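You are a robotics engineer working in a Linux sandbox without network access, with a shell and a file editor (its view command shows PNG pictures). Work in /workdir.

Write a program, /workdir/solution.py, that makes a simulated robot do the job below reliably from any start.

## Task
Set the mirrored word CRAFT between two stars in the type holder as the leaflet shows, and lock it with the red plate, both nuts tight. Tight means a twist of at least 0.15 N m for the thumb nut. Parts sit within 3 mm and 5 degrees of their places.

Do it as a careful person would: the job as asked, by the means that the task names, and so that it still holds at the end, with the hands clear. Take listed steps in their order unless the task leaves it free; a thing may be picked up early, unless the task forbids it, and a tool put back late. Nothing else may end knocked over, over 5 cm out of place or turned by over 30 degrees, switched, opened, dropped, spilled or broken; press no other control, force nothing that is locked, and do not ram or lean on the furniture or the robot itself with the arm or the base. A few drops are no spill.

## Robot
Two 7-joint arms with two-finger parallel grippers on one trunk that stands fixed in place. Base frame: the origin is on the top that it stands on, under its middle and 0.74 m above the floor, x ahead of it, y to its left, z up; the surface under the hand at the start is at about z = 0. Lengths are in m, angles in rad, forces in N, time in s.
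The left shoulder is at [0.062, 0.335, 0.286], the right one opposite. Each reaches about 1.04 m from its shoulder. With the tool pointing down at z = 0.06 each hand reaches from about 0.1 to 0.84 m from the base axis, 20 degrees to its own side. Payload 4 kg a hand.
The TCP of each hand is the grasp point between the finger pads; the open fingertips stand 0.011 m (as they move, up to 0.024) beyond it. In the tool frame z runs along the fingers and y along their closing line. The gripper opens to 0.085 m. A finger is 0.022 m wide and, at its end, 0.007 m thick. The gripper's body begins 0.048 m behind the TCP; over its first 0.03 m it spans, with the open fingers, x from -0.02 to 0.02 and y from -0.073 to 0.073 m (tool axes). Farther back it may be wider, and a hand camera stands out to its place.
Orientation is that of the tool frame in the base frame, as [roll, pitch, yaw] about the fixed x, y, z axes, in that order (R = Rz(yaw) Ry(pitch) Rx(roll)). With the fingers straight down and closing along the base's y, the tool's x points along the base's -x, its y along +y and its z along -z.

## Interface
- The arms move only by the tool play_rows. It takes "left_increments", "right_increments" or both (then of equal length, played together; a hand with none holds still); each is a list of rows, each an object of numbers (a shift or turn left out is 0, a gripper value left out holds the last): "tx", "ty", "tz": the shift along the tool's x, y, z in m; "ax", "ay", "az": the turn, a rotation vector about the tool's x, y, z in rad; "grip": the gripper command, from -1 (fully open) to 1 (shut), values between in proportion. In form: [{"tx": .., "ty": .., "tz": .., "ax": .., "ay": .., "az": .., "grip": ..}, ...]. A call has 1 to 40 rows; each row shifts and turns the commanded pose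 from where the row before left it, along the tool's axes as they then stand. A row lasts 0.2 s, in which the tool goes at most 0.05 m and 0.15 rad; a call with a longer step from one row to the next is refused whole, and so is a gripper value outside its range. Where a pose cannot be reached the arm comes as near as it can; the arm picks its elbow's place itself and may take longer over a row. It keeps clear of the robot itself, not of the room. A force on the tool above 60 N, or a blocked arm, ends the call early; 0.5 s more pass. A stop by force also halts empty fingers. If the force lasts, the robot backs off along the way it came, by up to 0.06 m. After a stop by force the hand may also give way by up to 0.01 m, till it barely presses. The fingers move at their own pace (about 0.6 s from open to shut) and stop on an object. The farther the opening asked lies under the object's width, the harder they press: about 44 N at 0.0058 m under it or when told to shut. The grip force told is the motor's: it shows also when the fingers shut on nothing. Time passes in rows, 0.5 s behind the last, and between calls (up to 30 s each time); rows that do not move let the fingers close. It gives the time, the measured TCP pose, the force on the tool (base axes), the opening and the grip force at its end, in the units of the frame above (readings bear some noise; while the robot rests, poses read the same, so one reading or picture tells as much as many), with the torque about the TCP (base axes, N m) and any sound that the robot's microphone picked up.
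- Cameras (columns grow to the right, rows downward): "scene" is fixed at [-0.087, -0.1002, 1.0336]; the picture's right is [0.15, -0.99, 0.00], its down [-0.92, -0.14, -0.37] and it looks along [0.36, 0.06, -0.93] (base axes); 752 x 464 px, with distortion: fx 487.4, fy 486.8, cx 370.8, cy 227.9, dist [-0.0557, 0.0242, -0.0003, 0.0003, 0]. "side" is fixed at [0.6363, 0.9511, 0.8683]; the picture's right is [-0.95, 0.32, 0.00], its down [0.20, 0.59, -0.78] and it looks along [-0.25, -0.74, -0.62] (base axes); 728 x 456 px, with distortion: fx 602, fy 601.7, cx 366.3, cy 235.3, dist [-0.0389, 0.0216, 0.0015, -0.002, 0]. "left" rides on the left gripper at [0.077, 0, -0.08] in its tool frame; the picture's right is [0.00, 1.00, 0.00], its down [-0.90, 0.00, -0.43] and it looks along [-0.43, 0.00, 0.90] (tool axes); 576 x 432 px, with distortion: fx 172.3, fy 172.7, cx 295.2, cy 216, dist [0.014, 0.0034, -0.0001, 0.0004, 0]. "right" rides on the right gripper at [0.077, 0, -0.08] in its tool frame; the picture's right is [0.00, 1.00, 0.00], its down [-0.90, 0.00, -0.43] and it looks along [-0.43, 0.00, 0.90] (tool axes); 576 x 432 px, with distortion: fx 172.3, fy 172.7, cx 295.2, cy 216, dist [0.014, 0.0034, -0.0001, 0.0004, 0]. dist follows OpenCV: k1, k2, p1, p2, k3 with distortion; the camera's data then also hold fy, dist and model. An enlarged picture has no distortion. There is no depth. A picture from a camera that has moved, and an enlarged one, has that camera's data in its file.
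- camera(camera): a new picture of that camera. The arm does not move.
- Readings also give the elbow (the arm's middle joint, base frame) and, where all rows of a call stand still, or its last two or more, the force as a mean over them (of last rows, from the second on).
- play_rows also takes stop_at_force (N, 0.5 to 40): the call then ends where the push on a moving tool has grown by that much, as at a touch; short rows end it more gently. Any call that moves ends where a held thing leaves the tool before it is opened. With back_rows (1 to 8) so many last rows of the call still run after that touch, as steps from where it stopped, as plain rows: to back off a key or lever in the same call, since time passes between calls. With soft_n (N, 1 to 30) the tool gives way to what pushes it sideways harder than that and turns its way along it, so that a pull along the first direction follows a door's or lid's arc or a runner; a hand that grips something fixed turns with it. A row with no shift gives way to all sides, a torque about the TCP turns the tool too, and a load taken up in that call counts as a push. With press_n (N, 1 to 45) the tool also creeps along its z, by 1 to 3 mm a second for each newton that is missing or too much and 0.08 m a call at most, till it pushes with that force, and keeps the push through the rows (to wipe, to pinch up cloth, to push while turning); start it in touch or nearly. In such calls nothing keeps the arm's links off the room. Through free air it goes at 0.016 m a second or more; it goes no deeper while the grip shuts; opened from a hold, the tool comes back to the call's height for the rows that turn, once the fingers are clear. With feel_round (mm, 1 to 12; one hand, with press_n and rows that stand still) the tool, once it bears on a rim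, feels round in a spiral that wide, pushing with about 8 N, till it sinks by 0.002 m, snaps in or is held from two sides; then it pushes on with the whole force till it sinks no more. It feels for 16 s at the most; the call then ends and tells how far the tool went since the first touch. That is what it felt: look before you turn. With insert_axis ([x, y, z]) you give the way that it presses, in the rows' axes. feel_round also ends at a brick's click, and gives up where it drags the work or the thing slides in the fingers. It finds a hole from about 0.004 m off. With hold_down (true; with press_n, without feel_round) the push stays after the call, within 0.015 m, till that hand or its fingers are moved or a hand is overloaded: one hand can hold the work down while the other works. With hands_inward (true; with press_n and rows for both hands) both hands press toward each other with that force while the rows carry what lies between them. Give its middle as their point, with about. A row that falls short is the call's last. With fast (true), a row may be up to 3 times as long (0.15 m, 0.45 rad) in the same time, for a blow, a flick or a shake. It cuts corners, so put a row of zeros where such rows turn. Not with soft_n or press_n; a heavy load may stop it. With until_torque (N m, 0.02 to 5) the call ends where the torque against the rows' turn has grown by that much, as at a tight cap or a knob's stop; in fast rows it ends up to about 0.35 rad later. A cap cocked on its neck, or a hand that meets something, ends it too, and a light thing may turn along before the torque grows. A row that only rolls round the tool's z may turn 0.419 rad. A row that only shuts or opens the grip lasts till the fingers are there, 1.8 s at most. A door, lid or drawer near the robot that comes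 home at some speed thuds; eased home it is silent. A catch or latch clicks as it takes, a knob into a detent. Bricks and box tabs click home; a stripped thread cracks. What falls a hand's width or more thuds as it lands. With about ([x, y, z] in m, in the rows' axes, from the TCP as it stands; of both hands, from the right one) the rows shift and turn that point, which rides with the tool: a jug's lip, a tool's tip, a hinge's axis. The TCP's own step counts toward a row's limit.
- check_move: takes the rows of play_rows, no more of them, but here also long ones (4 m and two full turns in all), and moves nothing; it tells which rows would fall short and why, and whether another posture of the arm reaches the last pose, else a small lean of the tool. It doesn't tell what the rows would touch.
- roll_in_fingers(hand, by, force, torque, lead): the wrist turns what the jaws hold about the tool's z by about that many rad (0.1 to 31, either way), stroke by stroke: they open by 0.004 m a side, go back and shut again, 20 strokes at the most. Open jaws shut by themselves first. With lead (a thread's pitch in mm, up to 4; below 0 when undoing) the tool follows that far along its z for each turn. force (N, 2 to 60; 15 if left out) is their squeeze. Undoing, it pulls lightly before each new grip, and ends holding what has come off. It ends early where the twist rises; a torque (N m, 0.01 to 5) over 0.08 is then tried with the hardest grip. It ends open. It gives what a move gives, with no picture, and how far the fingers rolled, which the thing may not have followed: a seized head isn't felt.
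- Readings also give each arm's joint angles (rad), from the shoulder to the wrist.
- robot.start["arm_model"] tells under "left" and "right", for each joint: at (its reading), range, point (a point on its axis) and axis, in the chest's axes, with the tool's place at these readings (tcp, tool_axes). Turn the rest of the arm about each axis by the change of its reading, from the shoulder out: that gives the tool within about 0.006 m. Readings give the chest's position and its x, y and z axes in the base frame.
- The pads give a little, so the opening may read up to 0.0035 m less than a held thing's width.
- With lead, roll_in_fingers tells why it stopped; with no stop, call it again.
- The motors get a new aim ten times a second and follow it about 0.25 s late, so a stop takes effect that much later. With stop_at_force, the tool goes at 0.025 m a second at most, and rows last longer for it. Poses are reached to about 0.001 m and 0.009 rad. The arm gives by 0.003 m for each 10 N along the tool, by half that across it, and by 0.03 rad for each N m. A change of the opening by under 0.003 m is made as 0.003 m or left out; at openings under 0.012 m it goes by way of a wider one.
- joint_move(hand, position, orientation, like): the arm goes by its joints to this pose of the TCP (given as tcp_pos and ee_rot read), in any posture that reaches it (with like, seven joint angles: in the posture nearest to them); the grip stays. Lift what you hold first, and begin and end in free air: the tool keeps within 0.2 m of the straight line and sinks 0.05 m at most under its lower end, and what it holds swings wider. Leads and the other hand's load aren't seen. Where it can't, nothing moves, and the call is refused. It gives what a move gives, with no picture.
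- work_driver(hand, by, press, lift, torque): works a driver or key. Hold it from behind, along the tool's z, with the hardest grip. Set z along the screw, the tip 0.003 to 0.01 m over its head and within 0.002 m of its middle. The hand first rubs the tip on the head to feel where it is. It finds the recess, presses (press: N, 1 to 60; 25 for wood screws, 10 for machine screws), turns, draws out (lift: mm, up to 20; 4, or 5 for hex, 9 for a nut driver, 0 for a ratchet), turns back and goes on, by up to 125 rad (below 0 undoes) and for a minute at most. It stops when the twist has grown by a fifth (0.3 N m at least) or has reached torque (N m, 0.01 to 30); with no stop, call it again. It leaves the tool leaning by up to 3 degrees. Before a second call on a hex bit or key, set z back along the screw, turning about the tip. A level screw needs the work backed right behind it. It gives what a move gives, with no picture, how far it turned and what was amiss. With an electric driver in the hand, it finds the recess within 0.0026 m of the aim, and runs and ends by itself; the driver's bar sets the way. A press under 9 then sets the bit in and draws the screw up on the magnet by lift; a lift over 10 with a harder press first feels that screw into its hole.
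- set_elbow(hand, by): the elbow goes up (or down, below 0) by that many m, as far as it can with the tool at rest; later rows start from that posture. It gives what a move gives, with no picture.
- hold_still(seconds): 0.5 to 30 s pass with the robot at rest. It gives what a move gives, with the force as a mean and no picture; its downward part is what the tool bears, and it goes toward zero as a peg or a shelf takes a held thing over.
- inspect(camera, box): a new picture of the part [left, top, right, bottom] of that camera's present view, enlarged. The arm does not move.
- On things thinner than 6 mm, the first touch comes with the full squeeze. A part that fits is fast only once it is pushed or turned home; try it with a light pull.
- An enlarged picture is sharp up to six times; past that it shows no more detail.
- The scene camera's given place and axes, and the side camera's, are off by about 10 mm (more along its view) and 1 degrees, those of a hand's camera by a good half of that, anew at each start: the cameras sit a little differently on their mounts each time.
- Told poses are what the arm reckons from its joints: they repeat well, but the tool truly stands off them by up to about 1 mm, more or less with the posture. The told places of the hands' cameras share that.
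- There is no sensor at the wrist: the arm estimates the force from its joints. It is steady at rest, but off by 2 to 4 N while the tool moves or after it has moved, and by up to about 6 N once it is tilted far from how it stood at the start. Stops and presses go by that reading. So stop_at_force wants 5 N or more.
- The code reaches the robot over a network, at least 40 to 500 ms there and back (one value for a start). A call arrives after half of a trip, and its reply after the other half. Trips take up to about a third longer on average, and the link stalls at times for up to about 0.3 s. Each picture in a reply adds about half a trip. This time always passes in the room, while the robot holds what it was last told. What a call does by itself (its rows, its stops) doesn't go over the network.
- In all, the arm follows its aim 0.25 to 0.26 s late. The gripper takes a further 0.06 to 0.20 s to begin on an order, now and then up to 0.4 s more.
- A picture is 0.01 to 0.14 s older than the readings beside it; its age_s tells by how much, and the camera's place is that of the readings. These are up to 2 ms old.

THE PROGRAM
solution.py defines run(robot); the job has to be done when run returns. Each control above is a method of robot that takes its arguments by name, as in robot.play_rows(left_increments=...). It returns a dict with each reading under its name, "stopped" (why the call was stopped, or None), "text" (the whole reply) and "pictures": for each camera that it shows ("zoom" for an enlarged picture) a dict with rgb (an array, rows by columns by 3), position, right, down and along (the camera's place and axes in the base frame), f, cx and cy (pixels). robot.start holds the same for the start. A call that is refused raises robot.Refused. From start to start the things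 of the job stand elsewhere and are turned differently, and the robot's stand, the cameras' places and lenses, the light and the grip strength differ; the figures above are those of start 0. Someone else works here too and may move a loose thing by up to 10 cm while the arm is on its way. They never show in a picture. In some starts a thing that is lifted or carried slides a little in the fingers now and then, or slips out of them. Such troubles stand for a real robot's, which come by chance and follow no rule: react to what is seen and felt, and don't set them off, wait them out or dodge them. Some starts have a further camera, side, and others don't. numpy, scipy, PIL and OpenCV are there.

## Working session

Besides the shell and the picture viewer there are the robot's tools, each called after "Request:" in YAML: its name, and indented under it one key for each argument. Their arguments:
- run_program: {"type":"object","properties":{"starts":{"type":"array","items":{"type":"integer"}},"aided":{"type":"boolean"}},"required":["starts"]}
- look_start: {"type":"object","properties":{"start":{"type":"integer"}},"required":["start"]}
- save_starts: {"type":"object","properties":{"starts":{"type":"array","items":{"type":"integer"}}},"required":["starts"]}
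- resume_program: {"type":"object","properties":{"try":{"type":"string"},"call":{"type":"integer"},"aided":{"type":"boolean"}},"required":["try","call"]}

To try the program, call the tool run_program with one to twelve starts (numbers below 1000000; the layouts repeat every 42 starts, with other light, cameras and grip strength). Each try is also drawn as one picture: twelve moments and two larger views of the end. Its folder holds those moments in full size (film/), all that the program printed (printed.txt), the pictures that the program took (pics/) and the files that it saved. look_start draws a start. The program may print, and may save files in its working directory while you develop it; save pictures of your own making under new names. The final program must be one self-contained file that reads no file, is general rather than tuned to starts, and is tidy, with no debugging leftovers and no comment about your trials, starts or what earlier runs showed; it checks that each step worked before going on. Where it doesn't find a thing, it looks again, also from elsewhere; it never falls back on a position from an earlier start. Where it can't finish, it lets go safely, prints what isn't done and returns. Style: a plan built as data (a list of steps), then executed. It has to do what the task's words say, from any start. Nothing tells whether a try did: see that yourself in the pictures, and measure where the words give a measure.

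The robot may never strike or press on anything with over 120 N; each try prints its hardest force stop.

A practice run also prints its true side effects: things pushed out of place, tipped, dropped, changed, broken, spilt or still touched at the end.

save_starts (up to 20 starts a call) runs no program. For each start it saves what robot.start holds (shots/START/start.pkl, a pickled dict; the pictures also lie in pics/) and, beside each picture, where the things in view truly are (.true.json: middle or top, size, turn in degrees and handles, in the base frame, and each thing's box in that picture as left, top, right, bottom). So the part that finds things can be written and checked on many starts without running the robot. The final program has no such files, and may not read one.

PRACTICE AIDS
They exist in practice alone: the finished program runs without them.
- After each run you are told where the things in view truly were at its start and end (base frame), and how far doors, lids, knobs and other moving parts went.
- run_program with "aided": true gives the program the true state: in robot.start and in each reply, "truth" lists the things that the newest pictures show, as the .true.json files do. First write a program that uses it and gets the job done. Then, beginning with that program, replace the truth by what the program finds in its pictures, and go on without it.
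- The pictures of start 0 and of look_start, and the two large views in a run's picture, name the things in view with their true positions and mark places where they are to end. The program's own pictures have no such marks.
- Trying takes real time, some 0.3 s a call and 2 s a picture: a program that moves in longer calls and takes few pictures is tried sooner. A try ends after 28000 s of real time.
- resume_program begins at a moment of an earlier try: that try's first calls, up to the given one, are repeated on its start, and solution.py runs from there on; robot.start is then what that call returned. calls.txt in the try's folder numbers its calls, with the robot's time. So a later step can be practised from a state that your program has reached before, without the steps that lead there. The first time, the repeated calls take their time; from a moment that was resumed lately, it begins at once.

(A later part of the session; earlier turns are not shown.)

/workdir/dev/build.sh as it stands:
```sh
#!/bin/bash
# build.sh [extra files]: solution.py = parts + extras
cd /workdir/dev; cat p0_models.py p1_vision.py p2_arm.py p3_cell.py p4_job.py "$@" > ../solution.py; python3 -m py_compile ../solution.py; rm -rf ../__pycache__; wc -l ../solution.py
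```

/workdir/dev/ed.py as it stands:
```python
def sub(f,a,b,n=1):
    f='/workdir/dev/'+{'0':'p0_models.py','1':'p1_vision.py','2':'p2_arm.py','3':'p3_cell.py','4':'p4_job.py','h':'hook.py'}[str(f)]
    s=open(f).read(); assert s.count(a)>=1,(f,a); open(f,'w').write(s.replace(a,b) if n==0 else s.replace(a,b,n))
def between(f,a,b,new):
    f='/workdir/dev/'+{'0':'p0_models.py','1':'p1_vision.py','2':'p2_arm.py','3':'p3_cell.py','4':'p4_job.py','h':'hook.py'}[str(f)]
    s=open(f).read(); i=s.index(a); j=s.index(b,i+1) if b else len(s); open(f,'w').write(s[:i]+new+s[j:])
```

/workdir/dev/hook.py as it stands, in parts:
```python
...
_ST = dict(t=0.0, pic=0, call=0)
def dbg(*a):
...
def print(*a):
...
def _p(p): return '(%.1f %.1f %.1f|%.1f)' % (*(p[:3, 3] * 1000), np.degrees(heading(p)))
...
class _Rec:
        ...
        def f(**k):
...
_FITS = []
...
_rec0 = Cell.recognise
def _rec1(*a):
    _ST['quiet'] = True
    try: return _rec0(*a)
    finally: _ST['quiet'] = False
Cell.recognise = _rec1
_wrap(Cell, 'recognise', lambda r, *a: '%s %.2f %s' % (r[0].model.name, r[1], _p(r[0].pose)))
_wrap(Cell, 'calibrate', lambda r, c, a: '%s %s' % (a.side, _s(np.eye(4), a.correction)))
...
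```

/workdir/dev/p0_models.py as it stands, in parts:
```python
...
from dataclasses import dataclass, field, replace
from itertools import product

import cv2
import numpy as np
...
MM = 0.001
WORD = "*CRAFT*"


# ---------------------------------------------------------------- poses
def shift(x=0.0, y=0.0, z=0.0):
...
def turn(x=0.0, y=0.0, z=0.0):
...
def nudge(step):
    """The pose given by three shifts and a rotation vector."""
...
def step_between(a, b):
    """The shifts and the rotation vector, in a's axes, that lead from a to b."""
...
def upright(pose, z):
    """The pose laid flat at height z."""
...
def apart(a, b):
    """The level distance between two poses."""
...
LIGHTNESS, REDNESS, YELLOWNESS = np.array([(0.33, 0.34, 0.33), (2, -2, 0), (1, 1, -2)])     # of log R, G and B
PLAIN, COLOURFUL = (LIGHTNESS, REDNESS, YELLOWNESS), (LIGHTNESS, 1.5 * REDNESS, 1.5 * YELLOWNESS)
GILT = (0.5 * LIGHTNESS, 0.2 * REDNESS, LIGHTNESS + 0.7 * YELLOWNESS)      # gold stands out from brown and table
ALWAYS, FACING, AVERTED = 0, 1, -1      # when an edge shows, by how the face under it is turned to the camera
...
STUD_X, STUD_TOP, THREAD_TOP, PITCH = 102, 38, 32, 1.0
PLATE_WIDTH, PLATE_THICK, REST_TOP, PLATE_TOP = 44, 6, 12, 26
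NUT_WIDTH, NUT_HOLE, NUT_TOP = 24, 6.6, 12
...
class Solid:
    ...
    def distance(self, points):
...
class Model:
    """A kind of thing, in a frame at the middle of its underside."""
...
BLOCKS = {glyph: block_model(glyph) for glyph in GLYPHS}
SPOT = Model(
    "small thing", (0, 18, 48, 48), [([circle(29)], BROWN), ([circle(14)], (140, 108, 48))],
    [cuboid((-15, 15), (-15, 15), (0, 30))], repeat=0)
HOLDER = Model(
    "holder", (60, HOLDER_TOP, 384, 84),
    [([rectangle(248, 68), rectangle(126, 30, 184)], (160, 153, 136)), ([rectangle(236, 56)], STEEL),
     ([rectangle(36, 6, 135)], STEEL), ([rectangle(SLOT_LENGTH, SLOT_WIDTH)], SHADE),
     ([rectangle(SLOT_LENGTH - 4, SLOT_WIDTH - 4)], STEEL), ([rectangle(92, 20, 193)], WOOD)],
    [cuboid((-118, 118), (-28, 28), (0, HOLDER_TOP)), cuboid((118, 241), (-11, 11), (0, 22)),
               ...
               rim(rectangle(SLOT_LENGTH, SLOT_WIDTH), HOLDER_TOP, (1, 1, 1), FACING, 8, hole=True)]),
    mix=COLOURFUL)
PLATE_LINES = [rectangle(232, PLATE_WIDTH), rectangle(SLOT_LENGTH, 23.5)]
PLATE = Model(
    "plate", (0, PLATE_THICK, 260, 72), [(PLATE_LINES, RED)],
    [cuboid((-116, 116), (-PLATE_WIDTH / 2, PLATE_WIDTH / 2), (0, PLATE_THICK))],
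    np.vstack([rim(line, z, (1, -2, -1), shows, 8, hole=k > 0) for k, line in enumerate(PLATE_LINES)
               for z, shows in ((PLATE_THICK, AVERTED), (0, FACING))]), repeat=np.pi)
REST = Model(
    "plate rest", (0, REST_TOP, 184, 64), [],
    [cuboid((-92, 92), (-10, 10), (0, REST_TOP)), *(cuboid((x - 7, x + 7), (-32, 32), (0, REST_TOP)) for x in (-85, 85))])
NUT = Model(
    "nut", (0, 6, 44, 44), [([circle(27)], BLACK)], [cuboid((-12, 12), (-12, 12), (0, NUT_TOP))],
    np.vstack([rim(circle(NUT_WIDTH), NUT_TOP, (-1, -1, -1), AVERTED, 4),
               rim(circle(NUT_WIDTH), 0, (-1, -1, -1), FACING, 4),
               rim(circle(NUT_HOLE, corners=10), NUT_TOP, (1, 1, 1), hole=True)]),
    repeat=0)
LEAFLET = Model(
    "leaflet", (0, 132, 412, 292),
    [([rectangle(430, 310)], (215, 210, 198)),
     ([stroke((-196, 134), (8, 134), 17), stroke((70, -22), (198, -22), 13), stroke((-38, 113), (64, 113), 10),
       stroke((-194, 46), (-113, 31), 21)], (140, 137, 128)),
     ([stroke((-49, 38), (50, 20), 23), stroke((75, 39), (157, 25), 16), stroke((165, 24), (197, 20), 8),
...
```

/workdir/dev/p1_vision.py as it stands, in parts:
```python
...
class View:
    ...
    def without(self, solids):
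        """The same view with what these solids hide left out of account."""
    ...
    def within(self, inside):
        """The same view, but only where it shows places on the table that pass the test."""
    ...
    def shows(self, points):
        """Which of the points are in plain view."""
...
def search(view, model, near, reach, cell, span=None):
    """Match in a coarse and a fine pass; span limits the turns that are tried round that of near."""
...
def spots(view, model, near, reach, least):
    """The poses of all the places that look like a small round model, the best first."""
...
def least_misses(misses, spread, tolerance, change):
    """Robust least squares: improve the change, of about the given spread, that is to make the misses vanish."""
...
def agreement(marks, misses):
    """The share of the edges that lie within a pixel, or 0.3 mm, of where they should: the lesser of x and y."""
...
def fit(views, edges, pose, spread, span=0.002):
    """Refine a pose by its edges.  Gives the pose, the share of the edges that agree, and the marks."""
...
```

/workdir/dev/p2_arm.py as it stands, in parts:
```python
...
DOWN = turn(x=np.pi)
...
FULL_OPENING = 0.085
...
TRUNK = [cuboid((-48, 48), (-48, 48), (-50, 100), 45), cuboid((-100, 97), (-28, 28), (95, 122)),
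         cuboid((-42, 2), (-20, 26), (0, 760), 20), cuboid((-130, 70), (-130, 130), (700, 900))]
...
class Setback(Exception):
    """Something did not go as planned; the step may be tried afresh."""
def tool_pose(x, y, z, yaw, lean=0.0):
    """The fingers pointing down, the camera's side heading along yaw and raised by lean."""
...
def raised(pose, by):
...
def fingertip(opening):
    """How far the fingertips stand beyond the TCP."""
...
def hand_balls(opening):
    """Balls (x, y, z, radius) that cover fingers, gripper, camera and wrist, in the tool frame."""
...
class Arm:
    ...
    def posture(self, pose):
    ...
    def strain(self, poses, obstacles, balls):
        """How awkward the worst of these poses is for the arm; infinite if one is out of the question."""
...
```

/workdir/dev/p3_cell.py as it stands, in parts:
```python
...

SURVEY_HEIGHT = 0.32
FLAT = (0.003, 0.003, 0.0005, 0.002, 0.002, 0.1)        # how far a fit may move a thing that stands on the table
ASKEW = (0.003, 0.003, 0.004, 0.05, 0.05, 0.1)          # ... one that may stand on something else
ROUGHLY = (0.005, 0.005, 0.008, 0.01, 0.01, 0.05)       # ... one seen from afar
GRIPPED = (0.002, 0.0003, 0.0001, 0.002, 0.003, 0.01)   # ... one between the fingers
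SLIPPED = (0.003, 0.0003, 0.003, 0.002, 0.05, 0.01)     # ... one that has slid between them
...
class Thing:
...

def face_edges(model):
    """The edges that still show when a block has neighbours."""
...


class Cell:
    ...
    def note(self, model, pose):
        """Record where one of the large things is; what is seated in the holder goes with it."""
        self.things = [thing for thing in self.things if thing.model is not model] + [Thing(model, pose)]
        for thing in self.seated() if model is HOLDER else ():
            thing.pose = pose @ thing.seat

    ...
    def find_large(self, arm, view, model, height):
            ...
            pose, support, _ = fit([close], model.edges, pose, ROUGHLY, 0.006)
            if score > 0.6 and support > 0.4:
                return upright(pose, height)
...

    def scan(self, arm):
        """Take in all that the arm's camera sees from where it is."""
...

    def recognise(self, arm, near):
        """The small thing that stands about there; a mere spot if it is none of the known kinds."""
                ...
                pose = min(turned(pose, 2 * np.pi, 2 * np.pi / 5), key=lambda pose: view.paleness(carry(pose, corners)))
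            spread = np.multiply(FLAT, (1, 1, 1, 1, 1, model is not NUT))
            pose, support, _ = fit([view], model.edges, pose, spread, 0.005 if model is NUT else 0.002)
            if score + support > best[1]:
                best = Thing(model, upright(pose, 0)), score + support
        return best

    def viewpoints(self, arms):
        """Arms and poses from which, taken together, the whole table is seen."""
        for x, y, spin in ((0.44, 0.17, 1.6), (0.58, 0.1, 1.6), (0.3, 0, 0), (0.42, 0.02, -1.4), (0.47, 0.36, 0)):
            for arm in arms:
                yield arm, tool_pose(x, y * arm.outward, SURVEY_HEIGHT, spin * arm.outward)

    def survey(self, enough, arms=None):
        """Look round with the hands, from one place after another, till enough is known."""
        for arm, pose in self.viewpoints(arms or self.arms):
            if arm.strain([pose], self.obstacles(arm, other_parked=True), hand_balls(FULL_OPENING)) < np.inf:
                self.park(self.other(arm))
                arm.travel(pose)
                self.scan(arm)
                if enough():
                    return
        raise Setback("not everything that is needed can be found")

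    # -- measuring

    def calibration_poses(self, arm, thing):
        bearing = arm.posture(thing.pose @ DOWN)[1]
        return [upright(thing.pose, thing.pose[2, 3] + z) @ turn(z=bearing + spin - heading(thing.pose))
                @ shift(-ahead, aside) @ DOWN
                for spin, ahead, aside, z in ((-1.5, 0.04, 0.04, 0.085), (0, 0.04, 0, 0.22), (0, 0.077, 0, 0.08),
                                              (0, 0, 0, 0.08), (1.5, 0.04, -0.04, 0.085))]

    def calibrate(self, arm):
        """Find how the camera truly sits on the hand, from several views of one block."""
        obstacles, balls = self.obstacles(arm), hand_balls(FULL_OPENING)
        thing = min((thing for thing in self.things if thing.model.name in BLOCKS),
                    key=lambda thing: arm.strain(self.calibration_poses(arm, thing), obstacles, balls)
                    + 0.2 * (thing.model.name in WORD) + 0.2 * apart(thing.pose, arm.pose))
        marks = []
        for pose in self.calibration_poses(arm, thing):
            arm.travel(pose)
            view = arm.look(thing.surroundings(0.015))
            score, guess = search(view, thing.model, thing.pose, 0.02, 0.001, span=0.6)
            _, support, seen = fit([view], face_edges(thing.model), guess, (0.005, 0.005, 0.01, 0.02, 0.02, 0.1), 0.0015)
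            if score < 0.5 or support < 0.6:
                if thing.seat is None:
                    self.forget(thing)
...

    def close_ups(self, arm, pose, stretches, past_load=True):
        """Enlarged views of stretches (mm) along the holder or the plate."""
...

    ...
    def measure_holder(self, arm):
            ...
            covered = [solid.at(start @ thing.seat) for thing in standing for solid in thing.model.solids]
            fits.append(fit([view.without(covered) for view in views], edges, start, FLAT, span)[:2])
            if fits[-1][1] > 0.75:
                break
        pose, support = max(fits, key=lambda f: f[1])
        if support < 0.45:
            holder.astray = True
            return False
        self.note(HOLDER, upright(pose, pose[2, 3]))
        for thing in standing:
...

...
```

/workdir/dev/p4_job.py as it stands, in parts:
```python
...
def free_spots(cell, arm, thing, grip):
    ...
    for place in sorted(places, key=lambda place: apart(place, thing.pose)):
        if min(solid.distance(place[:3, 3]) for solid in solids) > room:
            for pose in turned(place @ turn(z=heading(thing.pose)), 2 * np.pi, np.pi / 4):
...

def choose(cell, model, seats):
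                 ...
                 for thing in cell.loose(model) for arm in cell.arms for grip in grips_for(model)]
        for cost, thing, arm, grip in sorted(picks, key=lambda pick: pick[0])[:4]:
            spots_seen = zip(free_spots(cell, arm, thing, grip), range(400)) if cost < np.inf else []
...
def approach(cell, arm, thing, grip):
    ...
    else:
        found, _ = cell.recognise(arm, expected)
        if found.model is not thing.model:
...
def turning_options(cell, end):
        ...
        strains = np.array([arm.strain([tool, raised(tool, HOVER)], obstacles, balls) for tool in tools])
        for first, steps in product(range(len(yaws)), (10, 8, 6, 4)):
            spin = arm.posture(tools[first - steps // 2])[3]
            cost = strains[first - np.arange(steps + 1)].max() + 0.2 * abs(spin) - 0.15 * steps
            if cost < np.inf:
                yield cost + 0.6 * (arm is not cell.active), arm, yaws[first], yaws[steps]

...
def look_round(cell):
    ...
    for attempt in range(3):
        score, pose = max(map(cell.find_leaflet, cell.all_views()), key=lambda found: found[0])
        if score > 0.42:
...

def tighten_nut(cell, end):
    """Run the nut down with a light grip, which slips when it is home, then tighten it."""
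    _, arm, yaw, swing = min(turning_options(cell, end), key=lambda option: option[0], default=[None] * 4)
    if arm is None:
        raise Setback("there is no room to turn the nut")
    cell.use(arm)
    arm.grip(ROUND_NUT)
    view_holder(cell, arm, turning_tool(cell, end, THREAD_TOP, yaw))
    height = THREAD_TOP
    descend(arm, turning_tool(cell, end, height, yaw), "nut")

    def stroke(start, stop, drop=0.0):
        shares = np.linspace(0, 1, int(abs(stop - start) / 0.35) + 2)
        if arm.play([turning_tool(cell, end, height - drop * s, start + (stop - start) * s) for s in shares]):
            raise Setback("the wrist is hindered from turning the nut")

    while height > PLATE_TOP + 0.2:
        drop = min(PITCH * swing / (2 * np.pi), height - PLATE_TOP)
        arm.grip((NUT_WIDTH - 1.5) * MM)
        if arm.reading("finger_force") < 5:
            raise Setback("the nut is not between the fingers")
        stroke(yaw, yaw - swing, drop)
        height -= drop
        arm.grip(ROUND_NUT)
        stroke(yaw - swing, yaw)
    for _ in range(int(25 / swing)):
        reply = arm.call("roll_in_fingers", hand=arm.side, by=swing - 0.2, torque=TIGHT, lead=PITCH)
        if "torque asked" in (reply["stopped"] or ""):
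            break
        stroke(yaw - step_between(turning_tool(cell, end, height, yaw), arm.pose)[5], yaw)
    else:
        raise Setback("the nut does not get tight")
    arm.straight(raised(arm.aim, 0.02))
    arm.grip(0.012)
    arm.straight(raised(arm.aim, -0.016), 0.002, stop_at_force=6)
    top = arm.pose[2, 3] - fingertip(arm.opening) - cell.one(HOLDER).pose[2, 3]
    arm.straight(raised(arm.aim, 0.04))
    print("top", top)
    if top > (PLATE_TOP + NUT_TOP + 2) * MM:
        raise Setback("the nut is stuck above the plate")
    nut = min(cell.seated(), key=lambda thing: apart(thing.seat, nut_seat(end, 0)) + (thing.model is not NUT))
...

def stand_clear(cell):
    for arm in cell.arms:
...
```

```bash
cd /workdir/dev; python3 - <<'E'
import sys; sys.path.insert(0,'.')
from ed import *
sub(0,'''PLAIN, COLOURFUL = (LIGHTNESS, REDNESS, YELLOWNESS), (LIGHTNESS, 1.5 * REDNESS, 1.5 * YELLOWNESS)
''','''PLAIN = (LIGHTNESS, REDNESS, YELLOWNESS)
GREYISH = (0.05 * LIGHTNESS, 0.1 * REDNESS, YELLOWNESS)     # steel is as light as its glare, but never yellow
''')
sub(0,"mix=COLOURFUL","mix=GREYISH")
sub(3,'''ASKEW = (''','''LEVEL = (0.003, 0.003, 0.0015, 0.002, 0.002, 0.1)       # ... a long one, whose size tells its height
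ASKEW = (''')
sub(3,'''GRIPPED = (''','''UNSURE = (0.01, 0.01, 0.012, 0.015, 0.015, 0.1)         # ... one seen by a camera that is not calibrated
GRIPPED = (''')
sub(3,'''        self.things = [thing for thing in self.things if thing.model is not model] + [Thing(model, pose)]
''','''        large = Thing(model, pose)
        mistaken = [spot for spot in self.all(SPOT) if distance(spot.pose, large.solids()) < 0.015]
        self.things = [thing for thing in self.things if thing.model is not model and thing not in mistaken] + [large]
''')
sub(3,'''def face_edges(''','''def distance(pose, solids):
    return min((solid.distance(pose[:3, 3]) for solid in solids), default=np.inf)


def face_edges(''')
sub(3,"if score > 0.6 and support > 0.4:","if score > 0.6 and support > 0.55:")
between(3,"    def scan(self, arm):","    def recognise(",'''    def table_view(self, arm):
        """A wide view from the hand, cut down to the table; the leaflet's place is improved from it."""
        view = arm.look().without(TRUNK[:3] + [arm.column] + self.other(arm).solids())
        score, pose = self.find_leaflet(view)
        if score > (0.6 if self.all(LEAFLET) else 0.42):
            self.note(LEAFLET, pose)
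        return view.without(solids_of(self.all(LEAFLET))).within(self.in_work_area)

    def scan(self, arm):
        """Take in all that the arm's camera sees from where it is."""
        view = self.table_view(arm)
        for model, height in ((PLATE, REST_TOP * MM), (HOLDER, 0)):
            if not self.all(model):
                pose = self.find_large(arm, view, self.holder_look() if model is HOLDER else model, height)
                if pose is not None:
                    self.note(model, pose)
            view = view.without(solids_of(self.loose(model)))
        if self.all(PLATE) and not self.all(REST):
            self.note(REST, upright(self.one(PLATE).pose, 0))
        if self.seated() and not self.all(HOLDER):
            return
        view = view.without(solids_of(self.all(REST) + self.seated()))
        places = small_places(view)
        for thing in [thing for model in SMALL for thing in self.loose(model) if thing is not arm.load]:
            gone = thing.model is SPOT or all(apart(place, thing.pose) > 0.02 for place in places)
            if gone and view.shows(thing.surroundings(0.01)).all():
                self.forget(thing)
        for place in places:
            if distance(place, solids_of(self.things)) > 0.01:
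                self.things.append(self.recognise(arm, place))

''')
sub(3,'''def face_edges(''','''def small_places(view):
    """Where there seem to be blocks, nuts or other small things."""
    places = [place for model, least in ((SPOT, 0.4), (NUT, 0.5))
              for place in spots(view, model, upright(view.pose, 0), 0.6, least)]
    return [place for place in places if view.shows(raised(place, 0.015)[:3, 3]).all()]


def face_edges(''')
sub(0,"LEAFLET = Model(","SMALL = (SPOT, NUT, *BLOCKS.values())\nLEAFLET = Model(")
sub(3,'''            spread = np.multiply(FLAT, (1, 1, 1, 1, 1, model is not NUT))
            pose, support, _ = fit([view], model.edges, pose, spread, 0.005 if model is NUT else 0.002)
            if score + support > best[1]:
                best = Thing(model, upright(pose, 0)), score + support
        return best
''','''            spread = np.multiply(FLAT if arm.calibrated else UNSURE, (1, 1, 1, 1, 1, model is not NUT))
            found, support, _ = fit([view], model.edges, pose, spread, 0.005 if model is NUT else 0.002)
            if score + support > best[1]:
                best = Thing(model, upright(found, 0)), score + support
        return best[0]
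''')
sub(4,"found, _ = cell.recognise(arm, expected)","found = cell.recognise(arm, expected)")
between(3,"    def viewpoints(self, arms):","    def close_ups(",'''    def viewpoints(self, arms):
        """Arms and poses from which, taken together, the whole table is seen."""
        for x, y, spin in ((0.44, 0.17, 1.6), (0.58, 0.1, 1.6), (0.3, 0, 0), (0.42, 0.02, -1.4), (0.47, 0.36, 0)):
            for arm in arms:
                pose = tool_pose(x, y * arm.outward, SURVEY_HEIGHT, spin * arm.outward)
                if arm.strain([pose], self.obstacles(arm, other_parked=True), hand_balls(FULL_OPENING)) < np.inf:
                    yield arm, pose

    def survey(self, enough, arms=None):
        """Look round with the hands, from one place after another, till enough is known."""
        for arm, pose in self.viewpoints(arms or self.arms):
            self.use(arm)
            arm.travel(pose)
            self.scan(arm)
            if enough():
                return
        raise Setback("not everything that is needed can be found")

    # -- measuring

    def calibration_poses(self, arm, place):
        bearing = arm.posture(place @ DOWN)[1]
        return [shift(*place[:3, 3]) @ turn(z=bearing + spin) @ shift(-ahead, aside, z) @ DOWN
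                for spin, ahead, aside, z in ((0, 0.04, 0, 0.22), (-1.5, 0.04, 0.04, 0.085), (0, 0.077, 0, 0.08),
                                              (0, 0, 0, 0.075), (1.5, 0.04, -0.04, 0.085))]

    def calibration_block(self, arm):
        """A block that the arm can look at from all sides: one that is known, or else one that it finds."""
        def by_ease(things):
            obstacles, balls = self.obstacles(arm), hand_balls(FULL_OPENING)
            costs = [arm.strain(self.calibration_poses(arm, thing.pose), obstacles, balls)
                     + 0.2 * (thing.seat is not None) + 0.2 * apart(thing.pose, arm.pose) for thing in things]
            return [things[k] for k in np.argsort(costs) if costs[k] < np.inf]

        for thing in by_ease([thing for thing in self.things if thing.model.name in BLOCKS]):
            return thing
        for _, pose in self.viewpoints([arm]):
            arm.travel(pose)
            for spot in by_ease([Thing(SPOT, place) for place in small_places(self.table_view(arm))]):
                thing = self.recognise(arm, spot.pose)
                if thing.model.name in BLOCKS:
                    return thing
        raise Setback(f"the {arm.side} hand finds no block to calibrate its camera on")

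    def calibrate(self, arm):
        """Find how the camera truly sits on the hand, from several views of one block."""
        thing, marks, step = self.calibration_block(arm), [], np.zeros(9)

        def block(step):
            return thing.pose @ nudge([*step[6:8], 0, 0, 0, step[8]])

        def misses(step):
            return [m.misses(block(step), m.view.told @ nudge(step[:6])) for m in marks]

        for k in range(5):
            arm.travel(self.calibration_poses(arm, block(step))[k])
            view = arm.look(Thing(thing.model, block(step)).surroundings(0.015))
            score, guess = search(view, thing.model, block(step), 0.025, 0.001, span=0.6)
            _, support, seen = fit([view], face_edges(thing.model), guess, UNSURE)
            if score < 0.5 or support < 0.6:
                if thing in self.loose(thing.model):
                    self.forget(thing)
                raise Setback(f"block {thing.model.name} is no longer where it was")
            marks += seen
            for tolerance in (0.01, 0.001, 0.0002):
                step = least_misses(lambda change: np.concatenate(misses(change)),
                                    np.array([0.008] * 3 + [0.012] * 3 + [0.02, 0.02, 0.1]), tolerance, step)
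            arm.correction = nudge(step[:6])
        if agreement(marks, misses(step)) < 0.75:
            raise Setback("the views for calibrating the camera do not agree")
        arm.calibrated = True

''')
sub(3,"edges, start, FLAT, span)[:2])","edges, start, LEVEL, span)[:2])")
sub(3,"self.note(HOLDER, upright(pose, pose[2, 3]))","self.note(HOLDER, upright(pose, 0))")
sub(3,"""            if fits[-1][1] > 0.75:
                break
        pose, support = max(fits, key=lambda f: f[1])
        if support < 0.45:""","""            if fits[-1][1] > 0.7:
                break
        pose, support = max(fits, key=lambda f: f[1])
        if support < 0.45:""")
sub(4,"if min(solid.distance(place[:3, 3]) for solid in solids) > room:","if distance(place, solids) > room:")
between(4,"def tighten_nut(","def stand_clear(",'''def tighten_nut(cell, end):
    """Run the nut down with a light grip, which slips when it is home, then tighten it."""
    nut = min((thing for thing in cell.seated() if thing.model is NUT), key=lambda nut: -end * nut.seat[0, 3])
    _, arm, yaw, swing = min(turning_options(cell, end), key=lambda option: option[0], default=[None] * 4)
    if arm is None:
        raise Setback("there is no room to turn the nut")

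    def tool(yaw, drop=0.0):
        return turning_tool(cell, end, nut.seat[2, 3] / MM - drop, yaw)

    def swing_wrist(start, stop, drop=0.0):
        shares = np.linspace(0, 1, int(abs(stop - start) / 0.35) + 2)
        if arm.play([tool(start + (stop - start) * share, drop * share) for share in shares]):
            raise Setback("the wrist is hindered from turning the nut")
        nut.seat = raised(nut.seat, -drop * MM)

    cell.use(arm)
    arm.grip(ROUND_NUT)
    view_holder(cell, arm, tool(yaw))
    descend(arm, tool(yaw), "nut")
    while (way_down := nut.seat[2, 3] / MM - PLATE_TOP) > 0.2:
        arm.grip((NUT_WIDTH - 1.8) * MM)
        if arm.opening < (NUT_WIDTH - 1.3) * MM:
            raise Setback("the nut is not between the fingers")
        swing_wrist(yaw, yaw - swing, min(PITCH * swing / (2 * np.pi), way_down))
        arm.grip(ROUND_NUT)
        swing_wrist(yaw - swing, yaw)
    for _ in range(int(25 / swing)):
        reply = arm.call("roll_in_fingers", hand=arm.side, by=swing - 0.2, torque=TIGHT, lead=PITCH)
        if "torque asked" in (reply["stopped"] or ""):
            break
        swing_wrist(yaw - step_between(tool(yaw), arm.pose)[5], yaw)
    else:
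        raise Setback("the nut does not get tight")
    arm.straight(raised(arm.aim, 0.02))
    arm.grip(0.012)
    arm.straight(raised(arm.aim, -0.016), 0.002, stop_at_force=6)
    underside = arm.pose[2, 3] - fingertip(arm.opening) - NUT_TOP * MM
    arm.straight(raised(arm.aim, 0.04))
    dbg("underside", underside)
    if underside > (PLATE_TOP + 2) * MM:
        nut.seat[2, 3] = underside
        raise Setback("the nut is stuck above the plate")


''')
sub('h',"'%s %.2f %s' % (r[0].model.name, r[1], _p(r[0].pose))","'%s %s' % (r.model.name, _p(r.pose))")
sub('h',"""    try: return _rec0(*a)
    finally: _ST['quiet'] = False""","""    n = len(_FITS)
    try: return _rec0(*a)
    finally:
        _ST['quiet'] = False; dbg('  supports', sorted((round(f[-1], 2) for f in _FITS[n:]), reverse=True))""")
E
cat > t9.py <<'E'
import sys; sys.path.insert(0,'/workdir/dev')
from t5 import *
for s in range(42):
    c=cell_for(s); out=[]
    for arm in c.arms:
        ob=c.obstacles(arm,other_parked=True); balls=m.hand_balls(0.085)
        costs=sorted(arm.strain(c.calibration_poses(arm,t.pose),ob,balls) for t in c.things if t.model.name in m.BLOCKS)
        out.append('%s %d best %.1f vp %d'%(arm.side,np.isfinite(costs).sum(),costs[0],len(list(c.viewpoints([arm])))))
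    print(s,*out,sep=' | ')
E
python3 t9.py
```

```text
0 | left 1 best 0.5 vp 5 | right 7 best 0.0 vp 5
1 | left 2 best 0.5 vp 5 | right 1 best 0.0 vp 5
2 | left 5 best 0.0 vp 5 | right 6 best 0.0 vp 5
3 | left 2 best 0.9 vp 5 | right 3 best 0.0 vp 5
4 | left 3 best 0.0 vp 5 | right 5 best 0.0 vp 5
5 | left 4 best 0.0 vp 5 | right 4 best 0.0 vp 5
6 | left 5 best 0.0 vp 5 | right 7 best 0.0 vp 5
7 | left 4 best 0.0 vp 5 | right 3 best 0.0 vp 5
8 | left 2 best 0.0 vp 5 | right 2 best 0.0 vp 5
9 | left 4 best 0.0 vp 5 | right 6 best 0.0 vp 5
10 | left 0 best inf vp 5 | right 4 best 0.0 vp 5
11 | left 3 best 0.0 vp 5 | right 3 best 0.0 vp 5
12 | left 3 best 0.0 vp 5 | right 4 best 0.0 vp 5
13 | left 0 best inf vp 5 | right 5 best 0.0 vp 5
14 | left 3 best 0.7 vp 5 | right 3 best 0.0 vp 5
15 | left 4 best 0.0 vp 5 | right 6 best 0.0 vp 5
16 | left 7 best 0.0 vp 5 | right 7 best 0.0 vp 5
17 | left 4 best 0.0 vp 5 | right 4 best 0.0 vp 5
18 | left 3 best 0.0 vp 5 | right 2 best 0.0 vp 5
19 | left 2 best 0.0 vp 5 | right 2 best 0.0 vp 5
20 | left 4 best 0.0 vp 5 | right 4 best 0.0 vp 5
21 | left 4 best 0.0 vp 5 | right 7 best 0.0 vp 5
22 | left 5 best 0.0 vp 5 | right 6 best 0.0 vp 5
23 | left 4 best 0.0 vp 5 | right 3 best 0.0 vp 5
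24 | left 2 best 0.2 vp 5 | right 4 best 0.0 vp 5
25 | left 5 best 0.0 vp 5 | right 7 best 0.0 vp 5
26 | left 4 best 0.0 vp 5 | right 2 best 0.0 vp 5
27 | left 3 best 0.0 vp 5 | right 3 best 0.0 vp 5
28 | left 3 best 0.0 vp 5 | right 5 best 0.0 vp 5
29 | left 3 best 0.5 vp 5 | right 5 best 0.0 vp 5
30 | left 1 best 0.8 vp 5 | right 4 best 0.0 vp 5
31 | left 0 best inf vp 5 | right 2 best 0.0 vp 5
32 | left 2 best 0.0 vp 5 | right 2 best 0.2 vp 5
33 | left 0 best inf vp 5 | right 3 best 0.0 vp 5
34 | left 1 best 1.1 vp 5 | right 1 best 0.1 vp 5
35 | left 4 best 0.0 vp 5 | right 4 best 0.0 vp 5
36 | left 3 best 0.0 vp 5 | right 6 best 0.0 vp 5
37 | left 3 best 0.0 vp 5 | right 4 best 0.0 vp 5
38 | left 3 best 0.0 vp 5 | right 4 best 0.0 vp 5
39 | left 6 best 0.0 vp 5 | right 7 best 0.0 vp 5
40 | left 4 best 0.0 vp 5 | right 6 best 0.0 vp 5
41 | left 3 best 0.0 vp 5 | right 4 best 0.1 vp 5
```

```bash
cd /workdir/dev; python3 - <<'E'
import sys; sys.path.insert(0,'.')
from ed import *
between(3,"    def calibration_poses(self","        for thing in by_ease([thing for",'''    def calibration_poses(self, arm, place):
        """(strain, pose) for views of a place from high and low, and from several sides."""
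        obstacles, balls = self.obstacles(arm, other_parked=True), hand_balls(FULL_OPENING)
        facing = shift(*place[:3, 3]) @ turn(z=arm.posture(place @ DOWN)[1])
        for spin, ahead, aside, z in CALIBRATION_VIEWS:
            poses = {extra: facing @ turn(z=spin + extra) @ shift(-ahead, aside, z) @ DOWN
                     for extra in (0, -0.6, 0.6, -1.2, 1.2)}
            yield min(((arm.strain([pose], obstacles, balls) + abs(extra), pose) for extra, pose in poses.items()),
                      key=first)

    def calibration_block(self, arm):
        """A block that the arm can look at from all sides: one that is known, or else one that it finds."""
        def by_ease(things):
            costs = [sum(map(first, self.calibration_poses(arm, thing.pose))) + apart(thing.pose, arm.pose)
                     for thing in things]
            return [things[k] for k in np.argsort(costs) if costs[k] < np.inf]

''')
sub(3,"arm.travel(self.calibration_poses(arm, block(step))[k])","arm.travel(list(self.calibration_poses(arm, block(step)))[k][1])")
sub(3,"for k in range(5):\n            arm.travel(list","for k in range(len(CALIBRATION_VIEWS)):\n            arm.travel(list")
sub(3,"SURVEY_HEIGHT = 0.32\n","SURVEY_HEIGHT = 0.32\nCALIBRATION_VIEWS = ((0, 0.04, 0, 0.2), (-1.5, 0.04, 0.04, 0.085), (0, 0.077, 0, 0.08), (0, 0, 0, 0.075),\n                     (1.5, 0.04, -0.04, 0.085))     # the tool's turn, and the block ahead of, beside and below it\n")
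sub(0,"from itertools import product\n","from itertools import product\nfrom operator import itemgetter\n")
sub(0,'WORD = "*CRAFT*"\n','WORD = "*CRAFT*"\nfirst = itemgetter(0)\n')
sub(4,"key=lambda option: option[0]","key=first",0)
sub(4,"key=lambda pick: pick[0]","key=first",0)
sub(4,"key=lambda found: found[0]","key=first",0)
sub(4,"for first, steps in product","for start, steps in product")
sub(4,"tools[first - steps // 2]","tools[start - steps // 2]")
sub(4,"strains[first - np.arange","strains[start - np.arange")
sub(4,"arm, yaws[first], yaws[steps]","arm, yaws[start], yaws[steps]")
E
cat > t9.py <<'E'
import sys; sys.path.insert(0,'/workdir/dev')
from t5 import *
for s in (0,1,3,10,13,30,31,32,33,34):
    c=cell_for(s); out=[]
    for arm in c.arms:
        costs=np.sort([sum(x[0] for x in c.calibration_poses(arm,t.pose)) for t in c.things if t.model.name in m.BLOCKS])
        out.append('%s %s'%(arm.side,costs))
    print(s,*out,sep=' | ')
E
time python3 t9.py
```

```text
0 | left [0.33 1.65 1.76 5.06  inf  inf  inf  inf  inf] | right [0.   0.   0.   0.   0.   0.03 2.12 4.44  inf]
1 | left [0.31 1.37 3.49  inf  inf  inf  inf  inf  inf] | right [0.   3.43 4.62 5.15  inf  inf  inf  inf  inf]
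3 | left [0.75 1.07 1.49  inf  inf  inf  inf  inf  inf] | right [0.   0.6  1.33 1.68 2.26 5.7   inf  inf  inf]
10 | left [1.54 2.03 2.84 3.59  inf  inf  inf  inf  inf] | right [0.   0.   0.31 0.82 1.09 1.82  inf  inf  inf]
13 | left [2.76 3.28  inf  inf  inf  inf  inf  inf  inf] | right [0.   0.   0.06 1.23 1.43  inf  inf  inf  inf]
30 | left [0.62  inf  inf  inf  inf  inf  inf  inf  inf] | right [0.   0.   0.   0.22 4.48 4.53  inf  inf  inf]
31 | left [1.81 3.24 3.37  inf  inf  inf  inf  inf  inf] | right [0.   0.22 0.96 3.18 4.53  inf  inf  inf  inf]
32 | left [0.   0.37 3.49  inf  inf  inf  inf  inf  inf] | right [0.41 1.03 2.16 3.43 4.63  inf  inf  inf  inf]
33 | left [1.27 3.69  inf  inf  inf  inf  inf  inf  inf] | right [0.   0.6  0.75 1.08  inf  inf  inf  inf  inf]
34 | left [0.9  1.52  inf  inf  inf  inf  inf  inf  inf] | right [0.22 0.98 4.53  inf  inf  inf  inf  inf  inf]
real	0m4.862s
user	0m4.971s
sys	0m0.072s
```

```bash
cd /workdir/dev; ./build.sh hook.py
```

```text
1630 ../solution.py
```

Request:
run_program:
  starts: [1,5]

```text
start 1: the program ran to its end; ended at 927 s after 589 calls; force stops 0; side effects: none; picture: runs/023_start1/film.png
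truly, at the start (base frame, m): type holder middle [0.336, 0.094, 0.019], turned -88.0 degrees; star type block middle [0.465, 0.26, 0.014], turned -19.0 degrees; letter t type block middle [0.239, 0.143, 0.014], turned 65.0 degrees; letter f type block middle [0.093, 0.126, 0.014], turned -167.0 degrees; letter a type block middle [0.234, 0.483, 0.014], turned -158.0 degrees; letter r type block middle [0.37, 0.52, 0.014], turned -140.0 degrees; letter c type block middle [0.167, 0.362, 0.014], turned -74.0 degrees; star type block middle [0.224, 0.433, 0.014], turned 160.0 degrees; keeper plate middle [0.423, -0.087, 0.015], turned -91.0 degrees; thumb nut middle [0.248, 0.097, 0.006], turned 110.0 degrees; thumb nut middle [0.173, -0.146, 0.006], turned -68.0 degrees; plate rest middle [0.423, -0.087, 0.006], turned -91.0 degrees; leaflet middle [0.642, 0.215, 0.133], turned -105.0 degrees; letter l type block middle [0.39, 0.37, 0.014], turned -87.0 degrees; letter k type block middle [0.32, 0.31, 0.014], turned -93.0 degrees
truly, at the end (base frame, m): type holder middle [0.335, 0.096, 0.019], turned -88.0 degrees; star type block middle [0.331, 0.214, 0.026], turned -88.0 degrees; letter t type block middle [0.332, 0.197, 0.026], turned -88.0 degrees; letter f type block middle [0.333, 0.179, 0.026], turned -88.0 degrees; letter a type block middle [0.333, 0.16, 0.026], turned -88.0 degrees; letter r type block middle [0.333, 0.139, 0.026], turned -88.0 degrees; letter c type block middle [0.334, 0.119, 0.026], turned -89.0 degrees; star type block middle [0.336, 0.1, 0.026], turned -88.0 degrees; keeper plate middle [0.333, 0.157, 0.023], turned -88.0 degrees; thumb nut middle [0.337, 0.055, 0.032], turned 15.0 degrees; thumb nut middle [0.329, 0.259,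 0.032], turned 161.0 degrees; letter l type block middle [0.39, 0.37, 0.014], turned -87.0 degrees; letter k type block middle [0.32, 0.31, 0.014], turned -93.0 degrees
Done: find the parts
Done: set block 1, *
Done: set block 2, T
Done: set block 3, F
Done: set block 4, A
Done: set block 5, R
Setback in 'set block 6, C': the fingers did not close on the C
Done: set block 6, C
Done: set block 7, *
Done: lay the plate on
Done: put a nut on the stud at the free end
Done: tighten the nut at the free end
Done: put a nut on the stud at the handle
Done: tighten the nut at the handle
Done: take the hands away
real time 898, sim 927, calls 589, pictures 128

start 5: the program ran to its end; ended at 1004 s after 607 calls; force stops 0; side effects: none; picture: runs/023_start5/film.png
truly, at the start (base frame, m): type holder middle [0.428, -0.016, 0.019], turned -179.0 degrees; star type block middle [0.466, -0.103, 0.014], turned 82.0 degrees; letter t type block middle [0.687, -0.066, 0.014], turned 81.0 degrees; letter f type block middle [0.798, -0.143, 0.014], turned 50.0 degrees; letter a type block middle [0.75, 0.056, 0.014], turned -62.0 degrees; letter r type block middle [0.568, -0.081, 0.014], turned -123.0 degrees; letter c type block middle [0.531, -0.135, 0.014], turned 62.0 degrees; star type block middle [0.543, 0.25, 0.014], turned -35.0 degrees; keeper plate middle [0.299, -0.126, 0.015], turned -170.0 degrees; thumb nut middle [0.483, 0.062, 0.006], turned 7.0 degrees; thumb nut middle [0.238, 0.167, 0.006], turned 177.0 degrees; plate rest middle [0.299, -0.126, 0.006], turned -170.0 degrees; leaflet middle [0.643, -0.359, 0.133], turned -171.0 degrees; letter k type block middle [0.71, -0.02, 0.014], turned 177.0 degrees; letter l type block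 middle [0.77, -0.09, 0.014], turned -177.0 degrees
truly, at the end (base frame, m): type holder middle [0.429, -0.017, 0.019], turned -179.0 degrees; star type block middle [0.547, -0.015, 0.026], turned -179.0 degrees; letter t type block middle [0.53, -0.015, 0.026], turned -179.0 degrees; letter f type block middle [0.512, -0.015, 0.026], turned -179.0 degrees; letter a type block middle [0.493, -0.016, 0.026], turned -179.0 degrees; letter r type block middle [0.472, -0.016, 0.026], turned -179.0 degrees; letter c type block middle [0.452, -0.016, 0.026], turned -179.0 degrees; star type block middle [0.434, -0.017, 0.026], turned -179.0 degrees; keeper plate middle [0.49, -0.016, 0.023], turned -179.0 degrees; thumb nut middle [0.592, -0.014, 0.032], turned -156.0 degrees; thumb nut middle [0.388, -0.017, 0.032], turned 102.0 degrees; leaflet middle [0.643, -0.359, 0.133], turned -171.0 degrees; plate rest middle [0.299, -0.126, 0.006], turned -170.0 degrees
Setback in 'find the parts': block * is no longer where it was
Done: find the parts
Done: set block 1, *
Done: set block 2, T
Done: set block 3, F
Done: set block 4, A
Done: set block 5, R
Done: set block 6, C
Done: set block 7, *
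Done: lay the plate on
Done: put a nut on the stud at the free end
Done: tighten the nut at the free end
Done: put a nut on the stud at the handle
Setback in 'tighten the nut at the handle': the holder does not stay where it is
Setback in 'tighten the nut at the handle': the holder does not stay where it is
Done: tighten the nut at the handle
Done: take the hands away
real time 980, sim 1004, calls 607, pictures 169
```

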